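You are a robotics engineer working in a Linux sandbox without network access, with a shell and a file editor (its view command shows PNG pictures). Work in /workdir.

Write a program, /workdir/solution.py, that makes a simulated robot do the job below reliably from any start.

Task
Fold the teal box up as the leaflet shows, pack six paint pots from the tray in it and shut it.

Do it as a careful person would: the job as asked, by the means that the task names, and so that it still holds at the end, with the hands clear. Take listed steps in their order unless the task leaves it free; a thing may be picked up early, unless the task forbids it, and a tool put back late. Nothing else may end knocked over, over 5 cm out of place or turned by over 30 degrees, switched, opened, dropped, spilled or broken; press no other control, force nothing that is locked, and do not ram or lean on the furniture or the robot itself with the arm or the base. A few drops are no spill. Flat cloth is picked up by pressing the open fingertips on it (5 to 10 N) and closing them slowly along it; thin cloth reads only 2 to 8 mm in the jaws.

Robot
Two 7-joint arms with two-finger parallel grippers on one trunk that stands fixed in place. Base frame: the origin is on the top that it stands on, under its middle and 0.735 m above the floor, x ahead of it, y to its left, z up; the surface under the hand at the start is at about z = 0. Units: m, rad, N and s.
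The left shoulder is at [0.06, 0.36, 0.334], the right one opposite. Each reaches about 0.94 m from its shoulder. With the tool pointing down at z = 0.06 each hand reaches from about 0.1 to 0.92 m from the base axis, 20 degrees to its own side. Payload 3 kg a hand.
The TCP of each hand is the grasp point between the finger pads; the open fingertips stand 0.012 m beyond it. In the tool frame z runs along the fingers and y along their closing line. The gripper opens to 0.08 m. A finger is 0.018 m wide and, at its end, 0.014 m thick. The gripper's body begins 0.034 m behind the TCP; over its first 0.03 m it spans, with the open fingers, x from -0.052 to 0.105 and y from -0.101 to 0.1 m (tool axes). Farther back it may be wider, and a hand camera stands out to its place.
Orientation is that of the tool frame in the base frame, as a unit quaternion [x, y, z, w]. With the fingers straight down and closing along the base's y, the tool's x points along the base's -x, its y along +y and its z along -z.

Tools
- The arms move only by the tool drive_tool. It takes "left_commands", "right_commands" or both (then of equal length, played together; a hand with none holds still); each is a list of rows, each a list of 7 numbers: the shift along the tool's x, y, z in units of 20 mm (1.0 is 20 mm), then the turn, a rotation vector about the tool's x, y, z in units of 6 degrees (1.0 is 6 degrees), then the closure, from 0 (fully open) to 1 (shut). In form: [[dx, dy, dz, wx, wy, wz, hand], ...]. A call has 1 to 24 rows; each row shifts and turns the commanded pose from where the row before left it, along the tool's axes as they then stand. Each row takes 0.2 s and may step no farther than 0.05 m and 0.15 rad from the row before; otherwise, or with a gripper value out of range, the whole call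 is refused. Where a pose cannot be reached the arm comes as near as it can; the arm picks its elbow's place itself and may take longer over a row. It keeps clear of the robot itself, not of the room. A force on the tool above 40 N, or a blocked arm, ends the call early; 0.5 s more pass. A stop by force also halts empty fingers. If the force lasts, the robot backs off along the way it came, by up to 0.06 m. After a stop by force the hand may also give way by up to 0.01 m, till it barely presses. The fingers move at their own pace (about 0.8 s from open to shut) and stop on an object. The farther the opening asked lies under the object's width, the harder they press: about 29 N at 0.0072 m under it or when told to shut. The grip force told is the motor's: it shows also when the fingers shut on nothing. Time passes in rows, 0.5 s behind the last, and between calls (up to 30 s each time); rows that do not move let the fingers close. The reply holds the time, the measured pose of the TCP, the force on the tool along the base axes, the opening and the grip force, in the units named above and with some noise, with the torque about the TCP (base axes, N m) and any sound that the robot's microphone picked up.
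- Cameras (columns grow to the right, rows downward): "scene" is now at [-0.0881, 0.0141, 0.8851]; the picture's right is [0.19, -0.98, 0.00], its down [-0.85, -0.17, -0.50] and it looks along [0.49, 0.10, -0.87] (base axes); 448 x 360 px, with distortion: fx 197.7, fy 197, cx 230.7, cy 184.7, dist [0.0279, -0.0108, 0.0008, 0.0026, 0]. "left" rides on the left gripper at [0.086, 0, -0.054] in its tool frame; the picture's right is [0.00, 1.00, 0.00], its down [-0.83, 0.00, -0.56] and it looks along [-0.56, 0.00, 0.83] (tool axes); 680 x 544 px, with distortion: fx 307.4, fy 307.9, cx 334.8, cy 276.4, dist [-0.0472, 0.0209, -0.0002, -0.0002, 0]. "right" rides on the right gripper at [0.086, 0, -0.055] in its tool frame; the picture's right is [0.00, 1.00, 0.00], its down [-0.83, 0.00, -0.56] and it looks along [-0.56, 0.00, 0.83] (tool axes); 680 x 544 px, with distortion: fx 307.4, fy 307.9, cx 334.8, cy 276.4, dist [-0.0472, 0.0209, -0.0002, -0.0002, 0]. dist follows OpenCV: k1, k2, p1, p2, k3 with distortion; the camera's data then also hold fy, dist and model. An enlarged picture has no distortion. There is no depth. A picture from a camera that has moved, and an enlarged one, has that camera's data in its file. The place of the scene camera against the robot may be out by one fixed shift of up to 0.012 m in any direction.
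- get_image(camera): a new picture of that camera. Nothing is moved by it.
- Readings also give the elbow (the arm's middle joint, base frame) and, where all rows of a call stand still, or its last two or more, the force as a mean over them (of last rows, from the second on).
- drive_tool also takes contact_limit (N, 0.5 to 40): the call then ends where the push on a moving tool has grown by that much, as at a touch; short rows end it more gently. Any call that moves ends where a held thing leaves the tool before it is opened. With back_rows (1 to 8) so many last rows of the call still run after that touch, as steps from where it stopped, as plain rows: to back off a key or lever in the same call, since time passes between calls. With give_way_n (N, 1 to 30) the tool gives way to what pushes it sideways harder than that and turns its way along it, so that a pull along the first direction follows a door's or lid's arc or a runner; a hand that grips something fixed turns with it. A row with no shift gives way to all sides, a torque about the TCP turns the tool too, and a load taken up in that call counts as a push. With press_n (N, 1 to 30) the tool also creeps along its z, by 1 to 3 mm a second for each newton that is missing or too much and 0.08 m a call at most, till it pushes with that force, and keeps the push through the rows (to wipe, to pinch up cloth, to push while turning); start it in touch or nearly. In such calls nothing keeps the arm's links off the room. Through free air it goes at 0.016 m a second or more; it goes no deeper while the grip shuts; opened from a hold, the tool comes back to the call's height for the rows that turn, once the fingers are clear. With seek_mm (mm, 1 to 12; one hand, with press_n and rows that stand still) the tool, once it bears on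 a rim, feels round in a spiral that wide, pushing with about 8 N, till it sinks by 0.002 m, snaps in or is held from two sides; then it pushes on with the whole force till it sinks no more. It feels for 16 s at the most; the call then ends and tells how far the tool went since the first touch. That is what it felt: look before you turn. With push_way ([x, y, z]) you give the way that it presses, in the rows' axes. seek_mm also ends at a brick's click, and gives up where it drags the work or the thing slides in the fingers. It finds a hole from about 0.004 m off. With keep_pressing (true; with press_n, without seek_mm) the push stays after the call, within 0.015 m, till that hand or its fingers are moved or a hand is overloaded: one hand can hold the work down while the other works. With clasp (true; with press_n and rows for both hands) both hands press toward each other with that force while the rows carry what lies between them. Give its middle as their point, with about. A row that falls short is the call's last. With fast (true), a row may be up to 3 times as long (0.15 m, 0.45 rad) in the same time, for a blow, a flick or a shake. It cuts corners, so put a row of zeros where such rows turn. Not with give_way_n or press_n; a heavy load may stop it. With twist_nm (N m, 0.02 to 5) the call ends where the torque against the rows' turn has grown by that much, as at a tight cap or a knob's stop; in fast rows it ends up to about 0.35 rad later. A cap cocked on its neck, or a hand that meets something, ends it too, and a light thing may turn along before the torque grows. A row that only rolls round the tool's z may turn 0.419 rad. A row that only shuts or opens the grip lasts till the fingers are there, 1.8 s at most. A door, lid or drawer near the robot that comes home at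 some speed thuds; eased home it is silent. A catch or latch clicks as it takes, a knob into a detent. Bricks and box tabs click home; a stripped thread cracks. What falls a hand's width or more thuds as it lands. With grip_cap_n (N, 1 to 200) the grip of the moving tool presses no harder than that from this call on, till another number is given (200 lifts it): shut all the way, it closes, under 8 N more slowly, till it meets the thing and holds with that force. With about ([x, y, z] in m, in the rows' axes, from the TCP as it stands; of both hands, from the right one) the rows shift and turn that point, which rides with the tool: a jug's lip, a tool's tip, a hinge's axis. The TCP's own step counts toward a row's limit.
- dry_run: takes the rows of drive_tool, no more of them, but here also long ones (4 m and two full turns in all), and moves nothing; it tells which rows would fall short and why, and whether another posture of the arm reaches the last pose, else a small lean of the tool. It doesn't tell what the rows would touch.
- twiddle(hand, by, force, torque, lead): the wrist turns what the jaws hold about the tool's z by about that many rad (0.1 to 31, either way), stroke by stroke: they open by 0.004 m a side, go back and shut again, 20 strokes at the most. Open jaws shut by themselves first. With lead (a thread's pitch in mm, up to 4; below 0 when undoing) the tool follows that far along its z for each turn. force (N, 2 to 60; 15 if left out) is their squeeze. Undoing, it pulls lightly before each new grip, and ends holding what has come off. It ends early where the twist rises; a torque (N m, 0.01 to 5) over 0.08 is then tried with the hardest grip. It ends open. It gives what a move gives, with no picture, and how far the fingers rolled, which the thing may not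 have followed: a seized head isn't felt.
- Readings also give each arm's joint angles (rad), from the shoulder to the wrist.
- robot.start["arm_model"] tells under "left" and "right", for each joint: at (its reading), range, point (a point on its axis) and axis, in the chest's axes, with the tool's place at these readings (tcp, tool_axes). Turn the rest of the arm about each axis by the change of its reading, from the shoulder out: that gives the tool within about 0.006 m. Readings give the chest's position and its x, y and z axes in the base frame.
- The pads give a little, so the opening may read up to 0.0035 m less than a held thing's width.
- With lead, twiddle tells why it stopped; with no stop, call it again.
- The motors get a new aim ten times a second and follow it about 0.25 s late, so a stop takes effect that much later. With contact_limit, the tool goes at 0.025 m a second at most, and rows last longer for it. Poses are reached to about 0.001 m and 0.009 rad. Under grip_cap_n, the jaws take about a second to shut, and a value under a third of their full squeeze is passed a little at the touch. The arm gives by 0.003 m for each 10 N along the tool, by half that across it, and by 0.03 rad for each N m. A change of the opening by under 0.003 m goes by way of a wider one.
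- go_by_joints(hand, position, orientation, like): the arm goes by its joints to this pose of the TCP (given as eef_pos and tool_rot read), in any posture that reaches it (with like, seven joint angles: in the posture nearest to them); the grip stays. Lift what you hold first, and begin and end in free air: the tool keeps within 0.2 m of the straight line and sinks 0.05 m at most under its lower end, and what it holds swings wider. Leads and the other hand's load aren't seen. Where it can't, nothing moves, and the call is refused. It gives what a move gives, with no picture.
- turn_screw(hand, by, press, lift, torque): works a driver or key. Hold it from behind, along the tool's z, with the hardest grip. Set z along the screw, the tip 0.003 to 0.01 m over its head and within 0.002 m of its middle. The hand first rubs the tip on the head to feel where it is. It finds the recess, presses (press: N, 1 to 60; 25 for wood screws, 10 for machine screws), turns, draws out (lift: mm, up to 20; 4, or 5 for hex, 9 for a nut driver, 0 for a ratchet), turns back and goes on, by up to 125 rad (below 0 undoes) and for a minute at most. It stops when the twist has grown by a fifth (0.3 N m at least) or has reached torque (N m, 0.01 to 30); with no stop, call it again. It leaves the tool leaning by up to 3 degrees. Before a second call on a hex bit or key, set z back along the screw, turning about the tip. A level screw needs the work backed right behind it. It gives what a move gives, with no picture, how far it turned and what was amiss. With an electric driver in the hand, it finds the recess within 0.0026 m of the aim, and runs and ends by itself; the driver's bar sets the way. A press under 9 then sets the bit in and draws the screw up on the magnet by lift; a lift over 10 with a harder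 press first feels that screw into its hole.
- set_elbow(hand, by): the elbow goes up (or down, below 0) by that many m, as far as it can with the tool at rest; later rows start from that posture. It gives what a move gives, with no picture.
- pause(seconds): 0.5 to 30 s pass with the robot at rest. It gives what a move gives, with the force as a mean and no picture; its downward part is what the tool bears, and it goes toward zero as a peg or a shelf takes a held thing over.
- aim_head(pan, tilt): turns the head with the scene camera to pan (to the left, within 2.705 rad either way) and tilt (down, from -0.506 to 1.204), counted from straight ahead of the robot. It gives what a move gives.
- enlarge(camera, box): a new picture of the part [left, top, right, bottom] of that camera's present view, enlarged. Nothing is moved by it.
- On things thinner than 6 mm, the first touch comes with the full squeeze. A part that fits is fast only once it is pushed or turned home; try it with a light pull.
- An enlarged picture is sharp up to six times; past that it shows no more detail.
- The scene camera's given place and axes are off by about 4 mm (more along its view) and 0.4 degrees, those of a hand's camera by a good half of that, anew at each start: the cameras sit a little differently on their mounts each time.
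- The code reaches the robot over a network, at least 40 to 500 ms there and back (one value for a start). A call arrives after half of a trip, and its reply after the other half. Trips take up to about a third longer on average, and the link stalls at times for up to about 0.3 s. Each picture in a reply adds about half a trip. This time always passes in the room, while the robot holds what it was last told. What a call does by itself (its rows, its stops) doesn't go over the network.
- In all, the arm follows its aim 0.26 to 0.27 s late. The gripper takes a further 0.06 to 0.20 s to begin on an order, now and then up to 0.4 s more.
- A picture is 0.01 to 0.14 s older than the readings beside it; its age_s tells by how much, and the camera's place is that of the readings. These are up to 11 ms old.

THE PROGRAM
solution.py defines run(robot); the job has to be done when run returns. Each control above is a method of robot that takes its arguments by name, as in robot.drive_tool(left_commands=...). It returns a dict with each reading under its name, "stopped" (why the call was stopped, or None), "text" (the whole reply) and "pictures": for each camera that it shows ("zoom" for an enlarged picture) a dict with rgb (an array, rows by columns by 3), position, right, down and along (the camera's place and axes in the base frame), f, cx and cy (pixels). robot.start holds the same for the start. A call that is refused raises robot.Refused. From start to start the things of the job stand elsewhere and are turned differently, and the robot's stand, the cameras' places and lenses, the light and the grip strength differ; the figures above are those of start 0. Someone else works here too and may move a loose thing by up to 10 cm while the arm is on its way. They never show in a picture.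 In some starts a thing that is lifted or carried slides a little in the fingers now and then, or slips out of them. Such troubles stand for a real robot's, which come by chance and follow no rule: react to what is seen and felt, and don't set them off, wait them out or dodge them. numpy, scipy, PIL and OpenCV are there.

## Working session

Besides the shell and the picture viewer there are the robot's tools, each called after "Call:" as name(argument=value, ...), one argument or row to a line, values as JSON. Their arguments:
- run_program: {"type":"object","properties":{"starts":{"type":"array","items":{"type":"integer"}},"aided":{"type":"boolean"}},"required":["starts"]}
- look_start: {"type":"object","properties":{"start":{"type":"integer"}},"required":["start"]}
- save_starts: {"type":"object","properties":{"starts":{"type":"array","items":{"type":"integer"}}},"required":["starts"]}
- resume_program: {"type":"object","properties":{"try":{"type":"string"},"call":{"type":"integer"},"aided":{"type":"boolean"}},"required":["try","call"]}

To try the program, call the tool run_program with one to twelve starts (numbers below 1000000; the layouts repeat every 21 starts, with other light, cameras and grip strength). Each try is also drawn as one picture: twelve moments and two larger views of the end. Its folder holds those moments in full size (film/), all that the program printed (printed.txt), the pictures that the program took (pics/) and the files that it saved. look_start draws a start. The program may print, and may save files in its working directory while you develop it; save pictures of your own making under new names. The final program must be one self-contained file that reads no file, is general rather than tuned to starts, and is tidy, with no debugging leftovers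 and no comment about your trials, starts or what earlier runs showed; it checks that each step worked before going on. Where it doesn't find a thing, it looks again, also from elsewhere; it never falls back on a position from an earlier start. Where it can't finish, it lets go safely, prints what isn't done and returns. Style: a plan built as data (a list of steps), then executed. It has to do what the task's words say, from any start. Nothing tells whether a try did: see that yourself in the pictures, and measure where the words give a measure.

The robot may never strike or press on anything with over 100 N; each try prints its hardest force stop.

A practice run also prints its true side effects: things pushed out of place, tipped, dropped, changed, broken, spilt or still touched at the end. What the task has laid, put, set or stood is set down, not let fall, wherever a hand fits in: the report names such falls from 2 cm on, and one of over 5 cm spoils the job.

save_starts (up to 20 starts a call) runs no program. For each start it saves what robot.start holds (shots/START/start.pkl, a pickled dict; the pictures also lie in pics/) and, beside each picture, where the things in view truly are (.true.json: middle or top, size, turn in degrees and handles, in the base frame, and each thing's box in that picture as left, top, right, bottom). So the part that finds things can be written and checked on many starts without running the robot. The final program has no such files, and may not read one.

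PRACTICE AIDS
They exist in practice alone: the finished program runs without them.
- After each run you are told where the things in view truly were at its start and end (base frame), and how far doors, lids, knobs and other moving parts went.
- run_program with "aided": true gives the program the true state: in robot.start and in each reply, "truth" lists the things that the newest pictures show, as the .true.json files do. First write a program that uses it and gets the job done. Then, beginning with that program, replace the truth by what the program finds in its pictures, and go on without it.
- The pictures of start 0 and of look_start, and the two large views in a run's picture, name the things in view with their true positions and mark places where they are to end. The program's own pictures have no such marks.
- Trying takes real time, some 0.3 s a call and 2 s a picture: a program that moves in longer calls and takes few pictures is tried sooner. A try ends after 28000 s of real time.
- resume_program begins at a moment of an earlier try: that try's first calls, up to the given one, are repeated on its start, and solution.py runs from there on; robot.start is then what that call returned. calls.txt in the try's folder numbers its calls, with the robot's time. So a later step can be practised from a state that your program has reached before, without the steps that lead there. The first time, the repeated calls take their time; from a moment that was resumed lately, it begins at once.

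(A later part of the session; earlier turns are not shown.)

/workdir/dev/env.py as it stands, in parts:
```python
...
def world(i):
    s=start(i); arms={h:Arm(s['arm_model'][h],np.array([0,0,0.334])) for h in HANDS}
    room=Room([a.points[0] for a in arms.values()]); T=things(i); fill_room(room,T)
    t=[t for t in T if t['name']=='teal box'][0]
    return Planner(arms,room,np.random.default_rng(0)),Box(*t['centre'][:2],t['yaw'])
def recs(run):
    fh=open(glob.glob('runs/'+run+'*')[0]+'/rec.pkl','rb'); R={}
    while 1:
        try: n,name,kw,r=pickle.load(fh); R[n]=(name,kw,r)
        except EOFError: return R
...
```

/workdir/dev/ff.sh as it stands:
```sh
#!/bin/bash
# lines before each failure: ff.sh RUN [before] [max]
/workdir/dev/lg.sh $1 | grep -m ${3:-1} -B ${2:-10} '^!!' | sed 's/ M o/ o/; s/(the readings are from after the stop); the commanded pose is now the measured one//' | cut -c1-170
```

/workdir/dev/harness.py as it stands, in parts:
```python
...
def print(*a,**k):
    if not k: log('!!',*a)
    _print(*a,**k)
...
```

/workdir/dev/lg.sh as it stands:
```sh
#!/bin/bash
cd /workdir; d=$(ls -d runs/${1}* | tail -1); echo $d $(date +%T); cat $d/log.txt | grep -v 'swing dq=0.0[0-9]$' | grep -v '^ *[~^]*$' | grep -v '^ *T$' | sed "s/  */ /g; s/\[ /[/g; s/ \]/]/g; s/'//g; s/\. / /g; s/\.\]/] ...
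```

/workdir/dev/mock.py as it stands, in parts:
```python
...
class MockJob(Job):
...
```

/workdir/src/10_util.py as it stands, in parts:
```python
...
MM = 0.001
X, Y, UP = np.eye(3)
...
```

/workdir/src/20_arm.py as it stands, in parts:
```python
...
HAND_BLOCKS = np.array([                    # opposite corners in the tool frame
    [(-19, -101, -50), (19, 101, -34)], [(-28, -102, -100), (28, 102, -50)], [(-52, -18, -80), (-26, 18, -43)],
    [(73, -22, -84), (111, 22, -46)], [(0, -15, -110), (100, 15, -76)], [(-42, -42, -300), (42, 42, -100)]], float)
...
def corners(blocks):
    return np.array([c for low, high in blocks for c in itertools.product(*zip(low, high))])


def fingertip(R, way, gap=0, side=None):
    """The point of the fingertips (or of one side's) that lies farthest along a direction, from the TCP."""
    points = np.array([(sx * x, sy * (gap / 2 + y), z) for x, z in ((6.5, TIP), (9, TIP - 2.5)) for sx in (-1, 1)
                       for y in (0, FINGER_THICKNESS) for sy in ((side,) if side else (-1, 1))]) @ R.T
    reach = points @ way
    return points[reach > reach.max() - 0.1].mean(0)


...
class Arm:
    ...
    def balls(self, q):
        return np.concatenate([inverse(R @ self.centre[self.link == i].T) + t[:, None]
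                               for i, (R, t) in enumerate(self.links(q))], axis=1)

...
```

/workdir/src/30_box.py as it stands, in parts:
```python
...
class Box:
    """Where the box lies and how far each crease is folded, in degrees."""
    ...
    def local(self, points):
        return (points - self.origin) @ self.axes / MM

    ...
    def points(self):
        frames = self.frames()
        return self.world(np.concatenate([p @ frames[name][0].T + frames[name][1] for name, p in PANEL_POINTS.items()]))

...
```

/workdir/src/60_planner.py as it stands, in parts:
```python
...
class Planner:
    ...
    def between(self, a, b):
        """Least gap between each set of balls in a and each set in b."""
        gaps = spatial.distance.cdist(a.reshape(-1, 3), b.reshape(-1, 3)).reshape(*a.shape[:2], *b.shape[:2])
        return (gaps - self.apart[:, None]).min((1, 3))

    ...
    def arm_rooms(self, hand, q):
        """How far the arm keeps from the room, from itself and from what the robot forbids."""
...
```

```bash
cd /workdir && cat dev/env.py dev/truthroom.py; tail -n 22 my/mock/5.txt | cut -c1-160; grep -B6 Traceback my/mock/6.txt | cut -c1-160; grep -B6 Traceback my/mock/12.txt | cut -c1-160
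cat > /tmp/a.py <<'E'
exec(open('/workdir/dev/mock.py').read().split("if __name__")[0])
for i in range(20):
    j=MockJob(i); print(i,np.round(j.room.leaflet,3),np.round(j.room.tray,3),np.round(j.box.place,3), np.round(j.arms['left'].points[0],3))
E
python3 /tmp/a.py
```

```text
import sys,glob,pickle,time,json,os
os.chdir('/workdir')
for f in sorted(glob.glob('/workdir/src/*.py')): exec(compile(open(f).read(),f,'exec'))
np.set_printoptions(suppress=True,precision=3,linewidth=200)
def start(i): return pickle.load(open(f'shots/{i}/start.pkl','rb'))
def things(i):
    T=[]
    for c in ('scene','left','right'):
        for t in json.load(open(f'shots/{i}/pics/000_{c}.true.json'))['things']:
            if 'centre' in t and not any(u['name']==t['name'] and u['centre']==t['centre'] for u in T): T.append(t)
    return T
exec(open('dev/truthroom.py').read())
def world(i):
    s=start(i); arms={h:Arm(s['arm_model'][h],np.array([0,0,0.334])) for h in HANDS}
    room=Room([a.points[0] for a in arms.values()]); T=things(i); fill_room(room,T)
    t=[t for t in T if t['name']=='teal box'][0]
    return Planner(arms,room,np.random.default_rng(0)),Box(*t['centre'][:2],t['yaw'])
def recs(run):
    fh=open(glob.glob('runs/'+run+'*')[0]+'/rec.pkl','rb'); R={}
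    while 1:
        try: n,name,kw,r=pickle.load(fh); R[n]=(name,kw,r)
        except EOFError: return R
def looks(run):
    fh=open(glob.glob('runs/'+run)[0]+'/looks.pkl','rb'); L=[]
    while 1:
        try: L.append(pickle.load(fh))
        except EOFError: return L
def picfiles(run): return sorted(glob.glob('runs/'+run+'/pics/*.png'),key=lambda f:int(os.path.basename(f).split('_')[0]))[3:]
def pic(f):
    p={k:np.array(v) if isinstance(v,list) else v for k,v in json.load(open(f[:-3]+'json')).items()}; p['rgb']=cv2.imread(f)[...,::-1].copy()
    c=os.path.basename(f)[:-4].split('_')[1]; return ('scene' if c=='zoom' else c),p
def montage(ims,cols,w,out='my/m.jpg',labels=None,gamma=0.8):
    o=[]
    for i,im in enumerate(ims):
        im=cv2.resize(im,(w,int(w*0.8)),interpolation=cv2.INTER_AREA if im.shape[1]>w else cv2.INTER_CUBIC)
        if im.ndim==2: im=np.dstack([im]*3)
        im=(255*(im[...,::-1]/255.)**gamma).astype(np.uint8).copy()
        if labels: cv2.putText(im,str(labels[i]),(3,14),0,0.45,(0,255,255),1)
        o.append(im)
    while len(o)%cols: o.append(o[0]*0)
    cv2.imwrite(out,np.vstack([np.hstack(o[i:i+cols]) for i in range(0,len(o),cols)]),[1,88])
def fill_room(room,T):
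    for t in T:
        if t['name']=='box leaflet':
            room.leaflet=np.r_[(t['centre']-heading(t['yaw']+90)*0.0965)[:2],t['yaw']]
    room.pots=[np.r_[t['centre'][:2],0.031] for t in T if t['name']=='paint pot']
    P=np.array(room.pots)[:,:2]; m=P.mean(0); room.tray=np.r_[m,bearing(np.linalg.svd(P-m)[2][0])]
  File "/workdir/dev/mock.py", line 47, in steps
    for k,st in list(enumerate(PLAN))[a:b]: getattr(s,st.action)(*st.args); s.mark('%d %s'%(k,st.title))
                                            ~~~~~~~~~~~~~~~~~~~~^^^^^^^^^^
  File "/workdir/src/80_job.py", line 321, in fold_up
    self.pry(name, pry_area)
    ~~~~~~~~^^^^^^^^^^^^^^^^
  File "/workdir/src/80_job.py", line 317, in pry
    self.check_fold(name, spring_back(55), PRIED)
    ~~~~~~~~~~~~~~~^^^^^^^^^^^^^^^^^^^^^^^^^^^^^^
  File "/workdir/src/80_job.py", line 156, in check_fold
    self.let_go()
    ~~~~~~~~~~~^^
  File "/workdir/src/80_job.py", line 106, in let_go
    self.rig.lift(hand, self.hover)
    ~~~~~~~~~~~~~^^^^^^^^^^^^^^^^^^
  File "/workdir/src/50_rig.py", line 87, in lift
    self.take(self.robot.drive_tool(**{hand + "_commands": [self.row(hand, (to - p[2]) / count * UP @ R)] * count}))
              ~~~~~~~~~~~~~~~~~~~~~^^^^^^^^^^^^^^^^^^^^^^^^^^^^^^^^^^^^^^^^^^^^^^^^^^^^^^^^^^^^^^^^^^^^^^^^^^^^^^^^
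  File "/workdir/dev/mock.py", line 20, in drive_tool
    s.q[h]=s.arms[h].follow(s.q[h][None],p[None],R[None])[0]; assert np.isfinite(s.q[h]).all()
                                                                     ~~~~~~~~~~~~~~~~~~~~~~~^^
AssertionError
 r c0.02 p[ 26. 136.] cam-91 lean[-3.  4.] gap0  l c0.70 p[ -6. 319.] cam90 lean[-21.  -0.] gap0 
== 17 fold up the flap t=695 calls 306 cpu 156 [  0.188   0.12  -48.9  ]
 r c1.00 p[-72. -24.] cam-86 lean[-0. -0.] gap0 
   carry== 18 bring the box between the arms t=713 calls 315 cpu 157 [ 0.37  0.12 -2.  ]
 r c0.62 p[-40. -73.] cam-54 lean[ 7. 11.] gap80  l c0.40 p[-84.  61.] cam90 lean[-0. 15.] gap78 
== 19 crease the left back ear t=737 calls 326 cpu 161 [ 0.37  0.12 -2.  ]
Traceback (most recent call last):
== 16 fold up the left wing t=658 calls 290 cpu 136 [  0.216   0.207 -49.659]
 r c0.26 p[-47. 144.] cam-78 lean[  8. -18.] gap0  l c0.12 p[  0. 334.] cam180 lean[-0. -0.] gap0 
 r c0.08 p[-78. 160.] cam-117 lean[ 6. -1.] gap80  l c0.41 p[ 13. 326.] cam177 lean[21. 14.] gap0 
== 17 fold up the flap t=701 calls 310 cpu 142 [  0.216   0.207 -49.659]
 r c0.13 p[ 17. -69.] cam4 lean[-0. -0.] gap0 
   carry== 18 bring the box between the arms t=718 calls 319 cpu 143 [ 0.346  0.129 -4.547]
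Traceback (most recent call last):
0 [  0.503   0.203 -91.   ] [  0.208  -0.156 125.986] [  0.14    0.191 -61.   ] [0.06  0.36  0.334]
1 [   0.447    0.071 -108.   ] [  0.174  -0.115 -85.179] [  0.136   0.187 -62.   ] [0.06  0.36  0.334]
2 [   0.462    0.084 -107.   ] [  0.208  -0.151 -10.303] [  0.275   0.22  -21.   ] [0.06  0.36  0.334]
3 [  0.492   0.08  -90.   ] [  0.198  -0.162 119.004] [  0.079   0.175 -81.   ] [0.06  0.36  0.334]
4 [  0.524   0.124 -97.   ] [  0.174  -0.128 -12.505] [  0.152   0.168 -92.   ] [0.06  0.36  0.334]
5 [  0.471   0.169 -77.   ] [  0.18   -0.112 -11.62 ] [  0.141   0.18  -93.   ] [0.06  0.36  0.334]
6 [  0.507   0.104 -89.   ] [ 0.128 -0.165 18.537] [   0.17     0.205 -100.   ] [0.06  0.36  0.334]
7 [  0.498   0.035 -92.   ] [ 0.197 -0.15  30.6  ] [  0.135   0.17  -85.   ] [0.06  0.36  0.334]
8 [  0.538   0.189 -99.   ] [   0.21    -0.132 -167.696] [   0.187    0.181 -119.   ] [0.06  0.36  0.334]
9 [  0.546   0.203 -98.   ] [  0.196  -0.15  174.582] [  0.116   0.189 -60.   ] [0.06  0.36  0.334]
10 [  0.466   0.095 -92.   ] [  0.183  -0.14  -84.702] [  0.054   0.172 -58.   ] [0.06  0.36  0.334]
11 [   0.546    0.184 -101.   ] [ 0.179 -0.15  24.847] [  0.196   0.149 -61.   ] [0.06  0.36  0.334]
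12 [   0.502    0.169 -110.   ] [  0.147  -0.128 -94.323] [  0.13    0.184 -83.   ] [0.06  0.36  0.334]
13 [  0.444   0.069 -97.   ] [   0.19   -0.12 -165.01] [  0.054   0.179 -91.   ] [0.06  0.36  0.334]
14 [  0.532   0.034 -98.   ] [  0.141  -0.174 -85.283] [  0.185   0.128 -68.   ] [0.06  0.36  0.334]
15 [  0.544   0.085 -87.   ] [  0.138  -0.159 175.002] [  0.185   0.111 -89.   ] [0.06  0.36  0.334]
16 [   0.529    0.164 -101.   ] [  0.195  -0.054 -62.774] [  0.118   0.202 -80.   ] [0.06  0.36  0.334]
17 [  0.513   0.158 -83.   ] [  0.184  -0.161 -51.24 ] [  0.163   0.136 -83.   ] [0.06  0.36  0.334]
18 [  0.522   0.117 -85.   ] [ 0.192 -0.15  72.421] [   0.185    0.139 -111.   ] [0.06  0.36  0.334]
19 [  0.553   0.123 -97.   ] [  0.207  -0.137 -48.555] [   0.174    0.186 -105.   ] [0.06  0.36  0.334]
```

```bash
cd /workdir && ls runs | tail -13 | tr '\n' ' '; ls runs/075_start25; dev/ff.sh 075_start25 16; dev/ff.sh 075_start24 7
```

```text
074_start3 075_start21 075_start24 075_start25 075_start28 075_start30 075_start31 075_start32 075_start34 075_start36 075_start38 075_start39 075_start40 calls.txt
film
film.png
log.txt
looks.pkl
pics
printed.txt
rec.pkl
solution.py
states.txt
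661 t1032 r [57.8 -62.7 116] F [0.3 0.1 0] o79.7 h0
662 t1034 l [-83.7 113.5 96.7] F [-0.2 -0.1 0] o78.6 h0
 V666 a0.87 n265 d0.6 [369 119 -2] e[0.1 0.4 0.1] 
667 t1036 r [58 -61.7 34.6] F [-0.8 -0.4 0.5] o79.7 h0
668 t1038 r [58.2 -61.4 27.7] F [-1.3 -1.6 9.2] o79.3 h0
669 t1042 l [-83.4 41.4 42.6] F [2.4 -0.9 0.3] o11.4 h15
670 t1045 l [-83.4 91.1 97.7] F [-0.6 -0 0.6] o77.6 h14
671 t1047 r [54.5 -59.9 109.6] F [-0 1 0] o79.6 h-0
 V674 a0.88 n240 d0.7 [368 119 -2] e[0.4 0.4 0.2] LBE=93 
== 19 crease the left back ear call 674 real 1721 cpu 90
 opt r c0.62 p[-105 -26] cam84 lean[13 3] gap80
 opt l c0.66 p[84 61] cam90 lean[-0 15] gap78
 V683 a0.85 n241 d0.8 [368 119 -2] e[-0 -0.1 -0.2] 
684 t1063 r [-104.3 -25.8 30.6] F [0.1 -0.6 0.5] o79.6 h0
685 t1064 r [-104.2 -25.4 24.4] F [-1 -2.5 9] o79.1 h-0
686 t1066 l [82.7 112.9 52.7] F [-0.8 -0.2 0.2] o77.6 h3 stopped in row 5 (left hand): the force on the tool passed its limit at 40 N 
!! Trying to crease the right back ear: stopped in row 5 (left hand): the force on the tool passed its limit at 40 N 
 opt r c0.35 p[84 181] cam-58 lean[-14 -17] gap80
 opt l c0.98 p[-142 230] cam90 lean[-0 -0] gap0
577 t900 r [84.5 181 120.1] F [0 0.1 -0] o80.0 h-0
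 V581 a0.88 n273 d0.6 [298 196 -21] e[0.2 0 0.3] FW=96(+6) 
582 t902 r [85.7 181 38.3] F [-1.2 -0.2 0.2] o80.0 h0
583 t904 r [85.7 181.9 31.7] F [0.4 -2.5 9.7] o79.6 h-0
584 t905 l [-142.7 228.9 82.5] F [-0.2 -0.1 -0.3] o0.3 h23 stopped in row 4 (left hand): the arm was blocked (arm near the robots body); the commanded pose is now the mea
!! Trying to fold up the left wing: stopped in row 4 (left hand): the arm was blocked (arm near the robots body); the commanded pose is now the measured one
```

```bash
cd /workdir && cat > /tmp/a.py <<'E'
exec(open('/workdir/dev/env.py').read())
R=recs('075_start25')
for n in (685,686):
    r=R[n][2]; print(n,{t['name'][9:]:t.get('now') for t in r['truth'] if 'now' in t} , r['left_force'], r['left_eef_pos'])
S=dict(eval(l) for l in open('runs/075_start25/states.txt')); st=S[674]; print({k:round(v) for k,v in st['folds'].items()}, st['leaflet'])
print([ (t['centre'],t['yaw']) for n in R if isinstance(R[n][2],dict) for t in R[n][2].get('truth') or [] if t['name']=='box leaflet'][-1])
R=recs('075_start24'); P,b=world(3)
for n in (583,584):
    r=R[n][2]; q=np.array(r['left_joint angles']); print(q,r['left_eef_pos'],r['right_joint angles'],np.round(P.arm_rooms('left',q[None]),3).ravel(),P.between(P.arms['left'].balls(q[None]),P.arms['right'].balls(np.array(r['right_joint angles'])[None])))
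print(R[584][2]['text'][:100]); print(np.round(R[584][1]['left_commands'],2))
for n in range(570,578): print(n,R[n][0],R[n][2]['text'][:300] if R[n][0]=='dry_run' else '')
E
python3 /tmp/a.py; for d in runs/075*; do grep -h -i "hardest" $d/printed.txt; done; ls runs/075_start25/pics | tail -4
```

```text
685 {'left side': 89.2, 'left front ear': 89.6, 'right back ear': 56.0, 'left back ear': 92.4, 'inner wall': 94.1, 'front wall': 89.5, 'right lid wing': 88.1, 'wall top': 85.1} [1.0, 0.0, 0.0] [0.4551, 0.2302, 0.0973]
686 {'left side': 89.2, 'right back ear': 60.2, 'left front ear': 89.6, 'right lid wing': 88.1, 'back wall': 0.2, 'left back ear': 92.4, 'inner wall': 94.2, 'right side': 91.5} [-0.8, -0.2, 0.2] [0.4543, 0.2286, 0.0527]
{'front wall': 93, 'wall top': 89, 'inner wall': 92, 'back wall': 0, 'lid': 0, 'lid flap': 55, 'left side': 89, 'left lid wing': 89, 'left front ear': 90, 'left back ear': 93, 'right side': 90, 'right lid wing': 87, 'right front ear': 90, 'right back ear': 57} [0.5275016217060373, 0.1264081809279989, -97.25314811325158]
([0.62, 0.112, 0.133], -97.0)
[ 0.757  0.237 -1.475  2.831 -2.438 -0.372 -0.183] [0.2489, 0.4613, 0.0974] [1.269, 1.084, -0.248, 1.306, -0.026, 0.452, -0.538] [0.07  0.039 0.028 0.685] [[0.072]]
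[ 0.545  0.234 -1.285  2.848 -2.349 -0.319 -0.3  ] [0.2479, 0.4605, 0.0825] [1.258, 1.086, -0.236, 1.295, -0.023, 0.463, -0.552] [0.069 0.045 0.02  0.684] [[0.073]]
time: 904.8
left_eef_pos: [0.2479, 0.4605, 0.0825]
left_tool_rot: [0.825, 0.565, 0.0, 0.001]
left_fo
[[-0.01 -0.03  0.   -0.   -0.    0.    1.  ]
 [ 0.    0.    0.93  0.    0.    0.    1.  ]
 [ 0.    0.    0.93  0.    0.    0.    1.  ]
 [ 0.    0.    0.93  0.    0.    0.    1.  ]
 [ 0.    0.    0.93  0.    0.    0.    1.  ]
 [ 0.    0.    0.16  0.    0.    0.    1.  ]
 [ 0.    0.    0.16  0.    0.    0.    1.  ]
 [ 0.    0.    0.    0.    0.    0.    1.  ]]
570 enlarge 
571 get_image 
572 get_image 
573 go_by_joints 
574 go_by_joints 
575 go_by_joints 
576 dry_run every row is in reach
577 drive_tool 
826_zoom.json
826_zoom.png
831_zoom.json
831_zoom.png
```

```bash
cd /workdir && cat > dev/latch.py <<'E'
exec(open('/workdir/dev/env.py').read())
def show(run,maxn=30,skip=0):
    R=recs(run); S=dict(eval(l) for l in open(glob.glob('runs/'+run+'*')[0]+'/states.txt')) if os.path.exists(glob.glob('runs/'+run+'*')[0]+'/states.txt') else {}
    n0=min(n for n in R if R[n][0]=='drive_tool' and R[n][1].get('grip_cap_n',200)<100)-5
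    F={}; k=0; b=None
    for n in sorted(R):
        name,kw,r=R[n]
        if not isinstance(r,dict): continue
        for t in r.get('truth') or []:
            if 'now' in t: F[t['name'][9:]]=t['now']
            if t['name']=='teal box': b=Box(*t['centre'][:2],t['yaw'])
        if n<n0 or name!='drive_tool': continue
        k+=1
        if k>maxn: break
        if k<=skip: continue
        h='left' if 'left_commands' in kw else 'right'; f=np.array(r.get(h+'_mean force',r[h+'_force']))@b.axes; p=b.local(np.array(r[h+'_eef_pos']))
        print(n,h[0],'p%s'%kw.get('press_n',''),'%.0f %.1f %.1f'%tuple(p),'F%.0f %.0f'%tuple(f[1:]),'o%.1f g%.0f'%(r[h+'_opening']*1e3,r[h+'_grip_force']),'|',*['%.0f'%F.get(x,-1) for x in ('front wall','wall top','inner wall','left side','right side','left front ear','right front ear')],r.get('heard',''),'STOP' if r['stopped'] else '')
        if 'click' in str(r.get('heard','')): break
if __name__=='__main__':
    show(sys.argv[1],*map(int,sys.argv[2:]))
E
python3 dev/latch.py 075_start32 30; echo; python3 dev/latch.py 075_start40; echo;  python3 dev/latch.py 075_start24
```

```text
346 r p -1 -68.3 56.7 F-1 5 o21.1 g5 | 88 23 112 90 90 90 90  
347 r p -1 -72.4 56.5 F-4 6 o10.0 g36 | 91 23 136 90 90 90 90  
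348 l p12 1 91.9 53.5 F9 12 o43.8 g0 | 91 24 136 90 90 90 90  
349 r p -1 -65.3 54.8 F-3 4 o24.6 g2 | 90 17 114 90 90 90 90  
350 r p -2 -65.5 27.9 F-2 4 o24.5 g2 | 90 20 136 90 90 90 90  
351 r p -2 -68.8 27.6 F-2 3 o19.3 g10 | 91 30 132 90 90 90 90  
352 r p8 -2 -69.5 27.0 F-4 8 o17.5 g10 | 91 36 130 90 90 90 90  
353 r p8 -2 -70.7 25.8 F-3 7 o15.3 g10 | 91 41 128 90 90 90 90  
354 r p14 -1 -71.6 23.9 F-8 13 o12.5 g9 | 91 49 125 90 90 90 90  
355 r p20 -1 -72.5 23.3 F-2 19 o11.3 g11 | 90 52 123 90 90 90 90  
356 r p25 -1 -72.7 23.0 F-4 24 o10.7 g10 | 90 55 122 90 90 90 90  
357 r p30 -1 -73.7 22.6 F-0 28 o9.4 g10 | 90 60 119 90 90 90 90  
358 r p30 -1 -73.9 22.2 F-3 30 o9.3 g9 | 90 64 116 90 90 90 90  
359 r p28 -1 -73.2 21.9 F-4 28 o18.7 g0 | 90 69 104 90 90 90 90  
360 r p2 -1 -74.6 22.5 F3 5 o18.7 g1 | 90 66 109 90 90 90 90  
361 l p12 0 94.3 54.4 F2 12 o45.8 g0 | 90 65 110 90 90 90 90  
362 r p -1 -74.2 22.8 F-1 4 o23.5 g1 | 90 63 109 90 90 90 90  
363 r p -2 -73.9 27.0 F2 -1 o23.8 g1 | 90 59 112 90 90 90 90  
364 r p -0 -72.6 26.3 F7 -0 o9.1 g18 | 90 59 120 90 90 90 90  
365 r p8 -1 -72.9 23.0 F-5 9 o9.0 g17 | 90 60 119 90 90 90 90  
366 r p8 -2 -73.8 22.9 F-4 9 o9.0 g17 | 90 60 119 90 90 90 90  
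367 r p14 -2 -73.7 22.9 F0 14 o9.0 g16 | 90 60 119 90 90 90 90  
368 r p20 -2 -73.7 22.8 F-5 22 o9.0 g17 | 90 60 119 90 90 90 90  
369 r p25 -2 -73.6 22.7 F-3 24 o9.0 g17 | 90 61 119 90 90 90 90  
370 r p30 -1 -73.6 22.6 F-3 31 o9.0 g18 | 90 61 118 90 90 90 90  
371 r p30 -1 -73.6 22.6 F-0 29 o9.0 g18 | 90 62 117 90 90 90 90  
372 r p28 -1 -73.2 21.8 F1 28 o18.3 g0 | 90 70 104 90 90 90 90  
373 r p2 -2 -75.5 21.8 F5 5 o18.4 g1 | 90 69 107 90 90 90 90  
374 l p12 -0 98.2 54.3 F-0 12 o46.8 g0 | 90 69 110 90 90 90 90  
375 r p -2 -76.7 22.5 F-1 5 o24.5 g0 | 90 67 108 90 90 90 90  

407 r p 1 -67.9 57.0 F3 6 o23.2 g6 | 88 75 52 89 90 90 90  
408 r p 1 -71.4 56.8 F-1 5 o11.7 g24 | 90 87 74 89 90 90 90  
409 l p12 -0 93.6 55.1 F6 13 o44.1 g0 | 90 87 74 89 90 90 90  
410 r p 1 -66.1 54.3 F-1 3 o23.9 g1 | 90 75 56 89 90 90 90  
411 r p 0 -66.4 29.3 F-1 4 o24.5 g2 | 90 91 67 89 90 90 90  
412 r p -0 -68.0 28.8 F0 3 o20.1 g12 | 89 88 75 89 90 90 90  
413 r p8 -0 -67.9 28.8 F-2 8 o20.3 g11 | 89 86 77 89 90 90 90  
414 r p8 -0 -68.0 28.8 F-2 8 o20.2 g11 | 89 86 78 89 90 90 90  
415 r p14 -0 -67.8 28.8 F-4 14 o19.9 g10 | 90 84 80 89 90 90 90  
416 r p20 0 -67.7 27.1 F-3 18 o20.2 g12 | 90 83 80 89 90 90 90  
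417 r p25 1 -67.5 22.3 F-3 24 o21.1 g13 | 89 83 81 89 90 90 90  
418 r p30 1 -67.7 20.7 F-3 27 o21.1 g13 | 89 83 82 89 90 90 90  
419 r p30 1 -67.7 20.7 F-3 30 o20.8 g13 | 89 84 82 89 90 90 90  
420 r p28 1 -67.7 20.6 F-2 28 o20.9 g10 | 89 84 82 89 90 90 90  
421 r p2 1 -68.2 20.6 F4 5 o21.0 g9 | 89 83 83 89 90 90 90  
422 l p12 0 98.3 54.2 F2 12 o46.5 g0 | 89 83 83 89 90 90 90  
423 r p 2 -68.6 20.5 F0 2 o24.4 g0 | 89 85 80 89 90 90 90  
424 r p 2 -68.1 26.9 F3 -2 o24.7 g1 | 89 84 80 89 90 90 90  
425 r p 1 -70.4 27.0 F3 1 o14.9 g12 | 89 74 98 89 90 90 90  
426 r p8 1 -71.3 23.1 F-5 10 o14.6 g14 | 89 73 100 89 90 90 90  
427 r p8 1 -73.3 22.6 F-5 10 o10.2 g14 | 90 69 109 89 90 90 90  
428 r p14 1 -73.4 22.5 F-3 14 o9.2 g14 | 90 70 110 89 90 90 90  
429 r p20 1 -73.4 22.0 F-3 20 o9.2 g14 | 90 70 110 89 90 90 90  
430 r p25 1 -73.4 21.8 F-3 26 o9.2 g14 | 90 70 110 89 90 90 90  
431 r p30 2 -73.4 21.7 F-5 31 o9.2 g14 | 90 71 109 89 90 90 90  
432 r p30 2 -73.4 21.7 F3 26 o9.2 g15 | 90 71 109 89 90 90 90  
433 r p28 2 -73.6 21.6 F2 28 o18.3 g0 | 90 73 106 89 90 90 90  
434 r p2 0 -77.4 21.9 F3 6 o18.6 g1 | 90 71 108 89 90 90 90  
435 l p12 0 100.2 53.9 F0 11 o46.9 g0 | 90 71 108 89 90 90 90  
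436 r p -0 -77.6 22.4 F-0 1 o23.7 g0 | 90 70 108 89 90 90 90  

455 r p 0 -67.5 58.8 F1 7 o22.1 g6 | 89 71 54 88 87 90 90  
456 r p 0 -71.6 58.7 F-4 8 o10.6 g43 | 90 87 74 88 87 91 91  
457 l p12 -0 94.0 54.7 F9 12 o44.4 g0 | 90 87 74 88 87 91 91  
458 r p -1 -66.4 55.1 F-0 4 o24.0 g0 | 89 74 56 88 87 90 90  
459 r p 0 -66.0 28.8 F-3 5 o24.1 g4 | 90 90 68 88 87 91 91  
460 r p 0 -68.3 27.9 F1 6 o20.5 g10 | 89 88 76 88 87 90 90  
461 r p8 1 -68.1 27.9 F-0 7 o20.4 g9 | 89 85 78 88 87 90 90  
462 r p8 1 -68.1 27.9 F-3 8 o20.3 g8 | 90 85 79 88 87 90 90  
463 r p14 1 -68.1 27.1 F-2 13 o20.4 g9 | 90 84 80 88 87 90 90  
464 r p20 2 -68.8 20.9 F-4 20 o19.8 g8 | 89 80 86 88 87 90 90  
465 r p25 2 -69.0 20.7 F-2 25 o19.8 g8 | 89 81 85 88 87 90 90  
466 r p30 1 -68.8 20.7 F-3 30 o19.9 g8 | 89 81 85 88 87 90 90  
467 r p30 1 -68.8 20.7 F-5 32 o19.9 g8 | 89 82 85 88 87 90 90  
468 r p28 1 -68.8 20.7 F-2 28 o19.9 g8 | 89 82 85 88 87 90 90  
469 r p2 2 -68.1 20.9 F2 5 o19.8 g8 | 89 81 86 88 87 90 90  
470 l p12 1 99.0 53.7 F3 12 o46.2 g0 | 89 81 86 88 87 90 90  
471 r p 1 -69.2 21.1 F2 1 o24.3 g1 | 89 80 85 88 87 90 90  
472 r p 1 -68.1 27.0 F2 0 o24.3 g1 | 88 80 83 88 87 90 90  
473 r p 1 -71.2 27.3 F2 1 o13.0 g12 | 90 71 104 88 87 90 90  
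474 r p8 1 -72.9 23.1 F-7 9 o9.2 g17 | 90 70 110 88 87 90 90  
475 r p8 1 -72.9 23.1 F-2 7 o9.2 g16 | 90 70 110 88 87 90 90  
476 r p14 1 -72.9 23.1 F-1 14 o9.2 g16 | 90 70 110 88 87 90 90  
477 r p20 1 -73.1 22.1 F-3 19 o9.2 g16 | 90 70 110 88 87 90 90  
478 r p25 1 -74.0 21.9 F-5 25 o9.2 g16 | 90 70 110 88 87 90 90  
479 r p30 2 -74.0 21.8 F-2 29 o9.2 g16 | 90 70 110 88 87 90 90  
480 r p30 2 -74.0 21.8 F1 29 o9.2 g17 | 90 70 110 88 87 90 90  
481 r p28 2 -73.7 21.6 F1 28 o18.1 g0 | 90 70 108 88 87 90 90  
482 r p2 1 -76.6 22.2 F4 5 o18.5 g1 | 90 70 109 88 87 90 90  
483 l p12 0 99.9 53.6 F1 12 o46.5 g0 | 90 70 109 88 87 90 90  
484 r p 1 -76.8 22.1 F1 3 o24.2 g1 | 90 70 104 88 87 90 90  
```

```bash
cd /workdir && for s in 21 24 25 30 31 34 38 39 40; do python3 dev/latch.py 075_start$s 200 > /tmp/l$s.txt; echo "--- $s attempts $(grep -c 'p12' /tmp/l$s.txt) first: $(sed -n 2p /tmp/l$s.txt)"; tail -n 4 /tmp/l$s.txt; done
```

```text
--- 21 attempts 7 first: 356 r p -0 -71.6 54.9 F2 2 o12.2 g21 | 91 11 140 91 92 90 90  
443 r p25 -1 -73.2 22.6 F-5 26 o9.1 g13 | 90 63 116 91 92 90 90  
444 r p30 -1 -73.2 22.2 F-1 27 o9.2 g13 | 90 67 113 91 92 90 90  
445 r p30 -1 -73.2 22.0 F-1 30 o9.2 g14 | 90 69 111 91 92 90 90  
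446 r p28 -1 -72.2 20.0 F1 27 o18.0 g0 | 90 86 94 91 92 90 90 click, click 
--- 24 attempts 3 first: 456 r p 0 -71.6 58.7 F-4 8 o10.6 g43 | 90 87 74 88 87 91 91  
491 r p25 1 -73.9 22.4 F-2 24 o9.0 g27 | 90 72 108 88 87 90 90  
492 r p30 1 -73.7 21.3 F-3 29 o9.0 g27 | 90 75 105 88 87 90 90  
493 r p30 2 -73.7 21.0 F-2 30 o9.0 g27 | 90 77 103 88 87 90 90  
494 r p28 2 -73.1 19.6 F0 27 o18.1 g0 | 90 89 90 88 87 90 90 click, click 
--- 25 attempts 7 first: 413 r p -0 -71.4 56.1 F1 5 o11.2 g36 | 91 14 140 90 91 90 90  
500 r p25 -1 -73.2 22.1 F-3 24 o9.1 g6 | 90 67 113 90 91 90 90  
501 r p30 -1 -73.3 21.6 F-1 30 o9.2 g6 | 90 71 109 90 91 90 90  
502 r p30 -0 -73.3 21.3 F-1 30 o9.2 g6 | 90 75 105 90 91 90 90  
503 r p28 -0 -71.4 19.8 F1 27 o19.0 g0 | 90 86 94 90 91 90 90 click, click 
--- 30 attempts 1 first: 371 r p -0 -72.6 57.3 F-5 8 o10.0 g38 | 90 73 96 88 88 90 90  
378 r p14 -0 -73.8 22.0 F-3 11 o9.2 g9 | 90 69 111 88 88 90 90  
379 r p20 -0 -73.8 21.5 F-5 19 o9.2 g10 | 90 74 107 88 88 90 90  
380 r p25 -0 -73.8 20.7 F-4 24 o9.3 g9 | 90 80 100 88 88 90 90  
381 r p30 -0 -73.8 20.6 F-1 30 o9.3 g10 | 90 80 100 88 88 90 90 click, click 
--- 31 attempts 5 first: 394 r p 1 -71.2 58.6 F-3 10 o11.9 g20 | 90 94 58 88 88 91 91  
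450 r p 0 -73.0 26.1 F-0 -0 o9.3 g11 | 90 71 109 88 88 90 90  STOP
451 r p8 0 -73.1 23.1 F-2 7 o9.4 g11 | 90 78 102 88 88 90 90  
452 r p8 0 -73.1 23.1 F-1 7 o9.4 g12 | 90 78 102 88 88 90 90  
453 r p14 0 -73.0 22.4 F-2 13 o9.4 g11 | 90 81 100 88 88 90 90 click, click 
--- 34 attempts 5 first: 502 r p 0 -72.2 57.2 F-1 6 o11.4 g25 | 90 97 60 89 89 90 90  
560 r p8 1 -73.8 22.8 F1 6 o9.4 g12 | 90 74 106 89 89 90 90  
561 r p14 1 -73.8 21.7 F-4 14 o9.4 g11 | 90 76 104 89 89 90 90  
562 r p20 1 -73.7 20.9 F-3 18 o9.5 g12 | 90 80 100 89 89 90 90  
563 r p25 1 -73.6 20.7 F-3 26 o9.5 g11 | 90 80 100 89 89 90 90 click, click 
--- 38 attempts 7 first: 374 r p -0 -71.4 55.9 F-1 4 o11.6 g30 | 91 11 141 90 90 90 90  
461 r p25 -0 -74.0 22.3 F-3 25 o9.0 g7 | 90 67 113 90 90 90 90  
462 r p30 0 -74.2 21.5 F-1 28 o9.7 g7 | 90 74 106 90 90 90 90  
463 r p30 0 -73.9 20.8 F-2 30 o9.8 g7 | 90 80 101 90 90 90 90  
464 r p28 0 -72.7 20.5 F0 28 o17.8 g0 | 90 84 97 90 90 90 90 click, click 
--- 39 attempts 4 first: 402 r p -1 -72.3 58.5 F-4 10 o10.6 g31 | 90 94 65 89 89 90 90  
448 r p14 0 -73.0 22.6 F-6 12 o9.1 g18 | 90 73 107 89 89 90 90  
449 r p20 0 -73.0 22.4 F-3 20 o9.1 g18 | 90 75 106 89 89 90 90  
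450 r p25 1 -72.9 21.1 F-3 26 o9.6 g19 | 90 79 101 89 89 90 90  
451 r p30 1 -72.9 20.8 F-0 28 o9.6 g19 | 90 81 100 89 89 90 90 click, click 
--- 40 attempts 3 first: 408 r p 1 -71.4 56.8 F-1 5 o11.7 g24 | 90 87 74 89 90 90 90  
440 r p8 0 -73.9 23.6 F-4 10 o9.4 g13 | 90 72 108 89 90 90 90  
441 r p14 0 -73.8 23.5 F-3 13 o9.4 g13 | 90 72 108 89 90 90 90  
442 r p20 1 -73.8 21.6 F-3 20 o9.4 g13 | 90 75 106 89 90 90 90  
443 r p25 1 -73.8 20.8 F-3 26 o9.4 g14 | 90 80 100 89 90 90 90 click, click 
```

```bash
cd /workdir && dev/ff.sh 075_start31 7; dev/ff.sh 075_start39 9; cat > /tmp/a.py <<'E'
exec(open('/workdir/dev/env.py').read())
for run in ('075_start31','075_start39'):
    R=recs(run); P,b=world(int(run[-2:])%21)
    n=max(n for n in R if isinstance(R[n][2],dict) and R[n][2].get('stopped'))
    name,kw,r=R[n]; h='left' if 'left_commands' in kw else 'right'
    p=np.array(r[h+'_eef_pos']); Rm=Rotation.from_quat(r[h+'_tool_rot']).as_matrix()
    print(n,p,'tip z',p[2]*1e3+fingertip(Rm,-UP)[2],'body z',(p+corners(HAND_BLOCKS)*MM@Rm.T)[:,2].min(),r[h+'_joint angles'],r[h+'_force'],r['stopped'][:40]); print(np.round(kw[h+'_commands'],2)[:8,:3].tolist())
    print(np.round(P.arm_rooms(h,np.array(r[h+'_joint angles'])[None]),3).ravel(), [l for l in r['text'].split('\n') if 'stop' in l])
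E
python3 /tmp/a.py
```

```text
 V570 a0.86 n242 d0.7 [206 193 -45] e[0.1 0.7 0.1] LLW=21 
 opt r c0.27 p[105 179] cam-79 lean[-13 -13] gap80
 opt l c0.56 p[-136 230] cam90 lean[-15 -0] gap0
 V577 a0.86 n302 d0.6 [206 193 -45] e[0 0.6 -0] 
578 t884 r [105.6 179.9 32.5] F [-0.3 -0.4 0.2] o80.1 h0
579 t886 r [104.9 180.8 25.8] F [1.3 -4.4 11] o78.6 h0
580 t888 l [-147.5 230.2 16.7] F [-1.3 1.1 0.3] o4.4 h4 stopped in row 7 (left hand): the force on the tool passed its limit at 40 N 
!! Trying to fold up the left wing: stopped in row 7 (left hand): the force on the tool passed its limit at 40 N 
481 t825 l [-50.5 247.8 103.2] F [-0.3 0.1 -0.1] o0.1 h-0
482 t826 r [142.7 199.7 97.6] F [-0.1 0.2 0.3] o0.0 h0
 V486 a0.89 n275 d0.5 [226 102 -42] e[0.1 0.2 0.2] 
487 t830 l [-50.4 248.2 21.4] F [0 0.6 0.1] o0.1 h0
488 t832 l [-50.6 248 16.2] F [-1.3 1.5 17.4] o0.1 h0
489 t834 r [142.8 200 19.3] F [0 0.4 1] o0.0 h26
490 t836 r [143 200.1 15.5] F [0.2 -0.5 0.5] o0.0 h26
491 t837 r [143 200.1 15.1] F [-0.5 -2 0.9] o0.0 h26
492 t839 r [138 198.8 15.1] F [1.9 -0.9 0.4] o0.0 h5 stopped in row 4 (right hand): the force on the tool passed its limit at 40 N 
!! Trying to fold up the right wing: stopped in row 4 (right hand): the force on the tool passed its limit at 40 N 
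580 [0.266 0.46  0.017] tip z 1.1682521715740997 body z 0.023101675464287395 [-1.246, 0.41, 0.721, 2.763, 2.445, -0.012, 0.908] [-0.1, 1.7, 0.3] stopped in row 7 (left hand): the force 
[[0.01, 0.03, 0.01], [-0.0, -0.27, 1.01], [-0.0, -0.27, 1.01], [-0.0, -0.27, 1.01], [-0.0, -0.27, 1.01], [0.0, 0.34, 0.09], [0.0, 0.34, 0.09], [0.0, 0.29, -0.35]]
[0.095 0.087 0.034 0.683] ['stops so far: 2, the hardest at 40 N', 'stopped in row 7 (left hand): the force on the tool passed its limit at 40 N (the readings are from after the stop); the commanded pose is now the measured one']
492 [0.462 0.159 0.015] tip z 1.1881634934714427 body z 0.028902343221089 [0.981, 0.798, -0.094, 2.023, -0.169, -0.162, -2.882] [0.8, -1.9, 0.4] stopped in row 4 (right hand): the force
[[0.0, -0.11, -0.01], [0.0, -0.11, -0.01], [0.0, -0.11, -0.01], [0.0, -0.11, -0.01], [0.0, -0.11, -0.01], [0.0, -0.11, -0.01], [0.0, -0.11, -0.01], [0.0, 0.0, 0.0]]
[0.027 0.342 0.234 0.252] ['stops so far: 3, the hardest at 40 N', 'stopped in row 4 (right hand): the force on the tool passed its limit at 40 N (the readings are from after the stop); the commanded pose is now the measured one']
```

```bash
cd /workdir && cat dev/pries.py; python3 dev/pries.py 075 | cut -c1-130
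```

```text
import re,glob,sys,numpy as np
rows=[]
for d in sorted(glob.glob('/workdir/runs/%s*/log.txt'%sys.argv[1])):
    L=[re.sub(r'\s+',' ',l).replace('[ ','[').replace(' ]',']').strip() for l in open(d)]
    for i,l in enumerate(L):
        m=re.match(r'opt (\w) c\S+ p\[(\S+) (\S+)\] cam(\S+) lean\[(\S+) (\S+)\] gap0',l)
        if not m: continue
        h=m[1]; seq=[]; res=None
        for k in L[i+1:i+40]:
            if k.startswith(('opt','==')): break
            q=re.match(r'(\d+) t\d+ %s \[(.*?)\] F \[(.*?)\]'%h,k)
            if q: seq.append((np.array(q[2].split(),float),np.array(q[3].split(),float),q[1]))
            if k.startswith('V') and len(seq)>3 and res is None: res=k
        if len(seq)<4 or not res or seq[-3][0][2]>17 or seq[-4][0][2]>21: continue
        x,y=float(m[2]),float(m[3]); name='IW' if y<-190 else 'FLAP' if y>320 else ('L' if x<0 else 'R')+('LW' if y>150 else 'S'); ax=1 if name in('IW','FLAP') else 0
        a=re.search(r' %s=(-?\d+)'%name,res); e=re.search(r' e\[(.*?)\]',res); e=float(e[1].split()[ax])*np.sign((x,y)[ax]) if e else 0
        lean=np.hypot(float(m[5]),float(m[6])); z0=12.3+(0 if lean<5 else 1.25 if lean<20 else 1.6)
        low,b=seq[-3],seq[-2]
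        rows.append((name,int(a[1]) if a else -9,d.split('start')[1].split('/')[0],h,'l%.0f'%lean,'e%.1f'%e,'z%.1f>%.1f'%(low[0][2]-z0,b[0][2]-z0),'in%.1f'%abs(b[0][ax]-low[0][ax]),'F%.0f/%.0f'%(abs(b[1][ax]),b[1][2])))
rows.sort()
for n in sorted({r[0] for r in rows}): print(n,' | '.join(' '.join(map(str,r[1:])) for r in rows if r[0]==n))
FLAP 6 38 l l27 e1.6 z1.3>83.2 in6.4 F0/1 | 23 30 l l0 e1.0 z1.2>0.8 in8.8 F15/0 | 23 34 l l0 e0.9 z0.9>1.4 in8.1 F17/2 | 24 25 l 
IW 2 36 r l0 e1.7 z1.7>86.5 in3.6 F0/-0 | 3 28 r l0 e-1.1 z1.5>84.3 in6.6 F0/-0 | 14 24 r l0 e0.2 z0.4>0.2 in9.0 F15/4 | 16 21 r l
LLW 10 21 l l0 e0.0 z1.1>85.6 in3.0 F0/0 | 20 40 l l0 e-0.0 z1.1>0.9 in9.7 F18/3 | 21 30 l l0 e0.1 z0.4>0.4 in10.8 F17/3 | 21 31 l
LS 21 25 r l15 e-0.3 z0.8>1.0 in10.1 F7/-0 | 22 24 r l15 e0.2 z0.6>1.1 in9.7 F8/1 | 22 28 r l15 e0.2 z0.8>1.6 in10.0 F9/-0 | 22 38
RLW -9 39 r l27 e-0.0 z1.2>1.2 in5.0 F2/0 | 20 40 r l15 e0.6 z1.1>1.0 in7.3 F11/1 | 21 21 r l15 e0.6 z0.8>1.0 in8.2 F13/5 | 21 24 
RS 22 30 r l15 e-0.1 z0.9>1.8 in10.1 F9/0 | 22 32 l l15 e0.3 z0.8>2.8 in10.5 F9/-0 | 22 36 r l15 e-0.3 z1.2>1.8 in10.8 F8/0 | 23 2
```

```bash
cd /workdir && sed -i "s/if k.startswith(('opt','==')): break/if k.startswith(('opt','==','!!')): break/" dev/pries.py && python3 dev/pries.py 075 | grep -E "^(FLAP|IW|LLW|RLW)"; dev/ff.sh 075_start36 13 | cut -c1-110
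```

```text
FLAP 6 38 l l27 e1.6 z1.2>1.3 in8.8 F17/2 | 23 30 l l0 e1.0 z1.2>0.8 in8.8 F15/0 | 23 34 l l0 e0.9 z0.9>1.4 in8.1 F17/2 | 24 25 l l0 e1.1 z1.7>1.1 in8.6 F14/-0 | 24 40 l l0 e1.0 z0.5>2.1 in7.0 F15/-0
IW 2 36 r l0 e1.7 z0.5>1.7 in9.8 F14/4 | 3 28 r l0 e-1.1 z1.5>84.3 in6.6 F0/-0 | 14 24 r l0 e0.2 z0.4>0.2 in9.0 F15/4 | 16 21 r l0 e0.4 z0.8>1.0 in8.2 F17/7 | 17 30 r l0 e0.2 z0.5>0.8 in8.9 F15/5 | 17 34 r l0 e1.0 z1.1>0.3 in9.2 F17/6 | 17 39 r l0 e0.3 z0.6>0.5 in8.6 F16/5 | 17 40 r l0 e0.8 z0.5>0.6 in9.9 F17/5 | 18 25 r l0 e0.1 z0.5>0.7 in8.5 F17/6 | 18 31 r l0 e0.6 z0.5>0.9 in8.9 F16/8 | 20 32 r l0 e0.2 z1.1>0.9 in8.0 F20/8 | 20 38 r l0 e0.1 z0.7>0.0 in7.3 F19/9
LLW 10 21 l l0 e0.0 z1.2>1.1 in10.1 F19/4 | 20 40 l l0 e-0.0 z1.1>0.9 in9.7 F18/3 | 21 30 l l0 e0.1 z0.4>0.4 in10.8 F17/3 | 21 31 l l0 e-0.1 z1.2>1.2 in9.3 F16/3 | 21 34 l l15 e-0.9 z0.8>1.5 in9.9 F13/0 | 22 38 l l15 e-0.2 z0.6>1.3 in10.5 F15/-0 | 23 25 l l15 e-0.9 z1.0>1.8 in9.2 F16/1
RLW 20 40 r l15 e0.6 z1.1>1.0 in7.3 F11/1 | 21 21 r l15 e0.6 z0.8>1.0 in8.2 F13/5 | 21 24 l l27 e1.0 z1.1>2.5 in10.7 F9/-0 | 21 38 r l27 e0.7 z1.2>1.2 in8.6 F12/0 | 23 25 r l27 e1.1 z1.2>1.1 in8.1 F13/1 | 23 30 r l27 e0.6 z1.0>1.2 in8.9 F10/0 | 23 31 l l15 e1.6 z1.0>2.9 in11.5 F9/0 | 24 34 l l15 e1.1 z1.1>3.8 in8.8 F13/-0
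 opt r c0.03 p[0 -203] cam0 lean[-0 -0] gap0
335 t500 l swing dq=0.11
339 t510 l [80.6 3.2 107.3] F [0 0 -0.1] o80.0 h-0
 V343 a0.72 n287 d0.5 [354 197 -1] e[-0.1 -1.9 0.1] 
344 t514 l [81.2 3.1 24.9] F [0.3 0 0.6] o80.0 h0
345 t515 l [80.5 3 19.4] F [4.9 1 22] o78.7 h0
346 t517 r [-0.1 -202 17.2] F [-0.9 -0.3 -0.7] o0.1 h24
347 t519 r [0.1 -202.9 13.8] F [0.2 0.2 -0.1] o0.1 h24
348 t520 r [0.3 -203 12.8] F [-0.5 -0.5 0] o0.1 h24
349 t522 r [-0.5 -193.2 14] F [-1.6 -13.7 4.2] o0.1 h25
350 t526 r [-0.7 -189.6 98.8] F [-1.1 0.1 -0.2] o0.1 h26
351 t527 l [78.6 4.6 103.5] F [0.2 0.4 0.3] o80.0 h2
 V354 a0.74 n273 d0.5 [349 199 -2] e[0 -1.7 0] IW=2 
!! Trying to lift the edge of the inner wall: the inner wall stands at only 2 degrees
```

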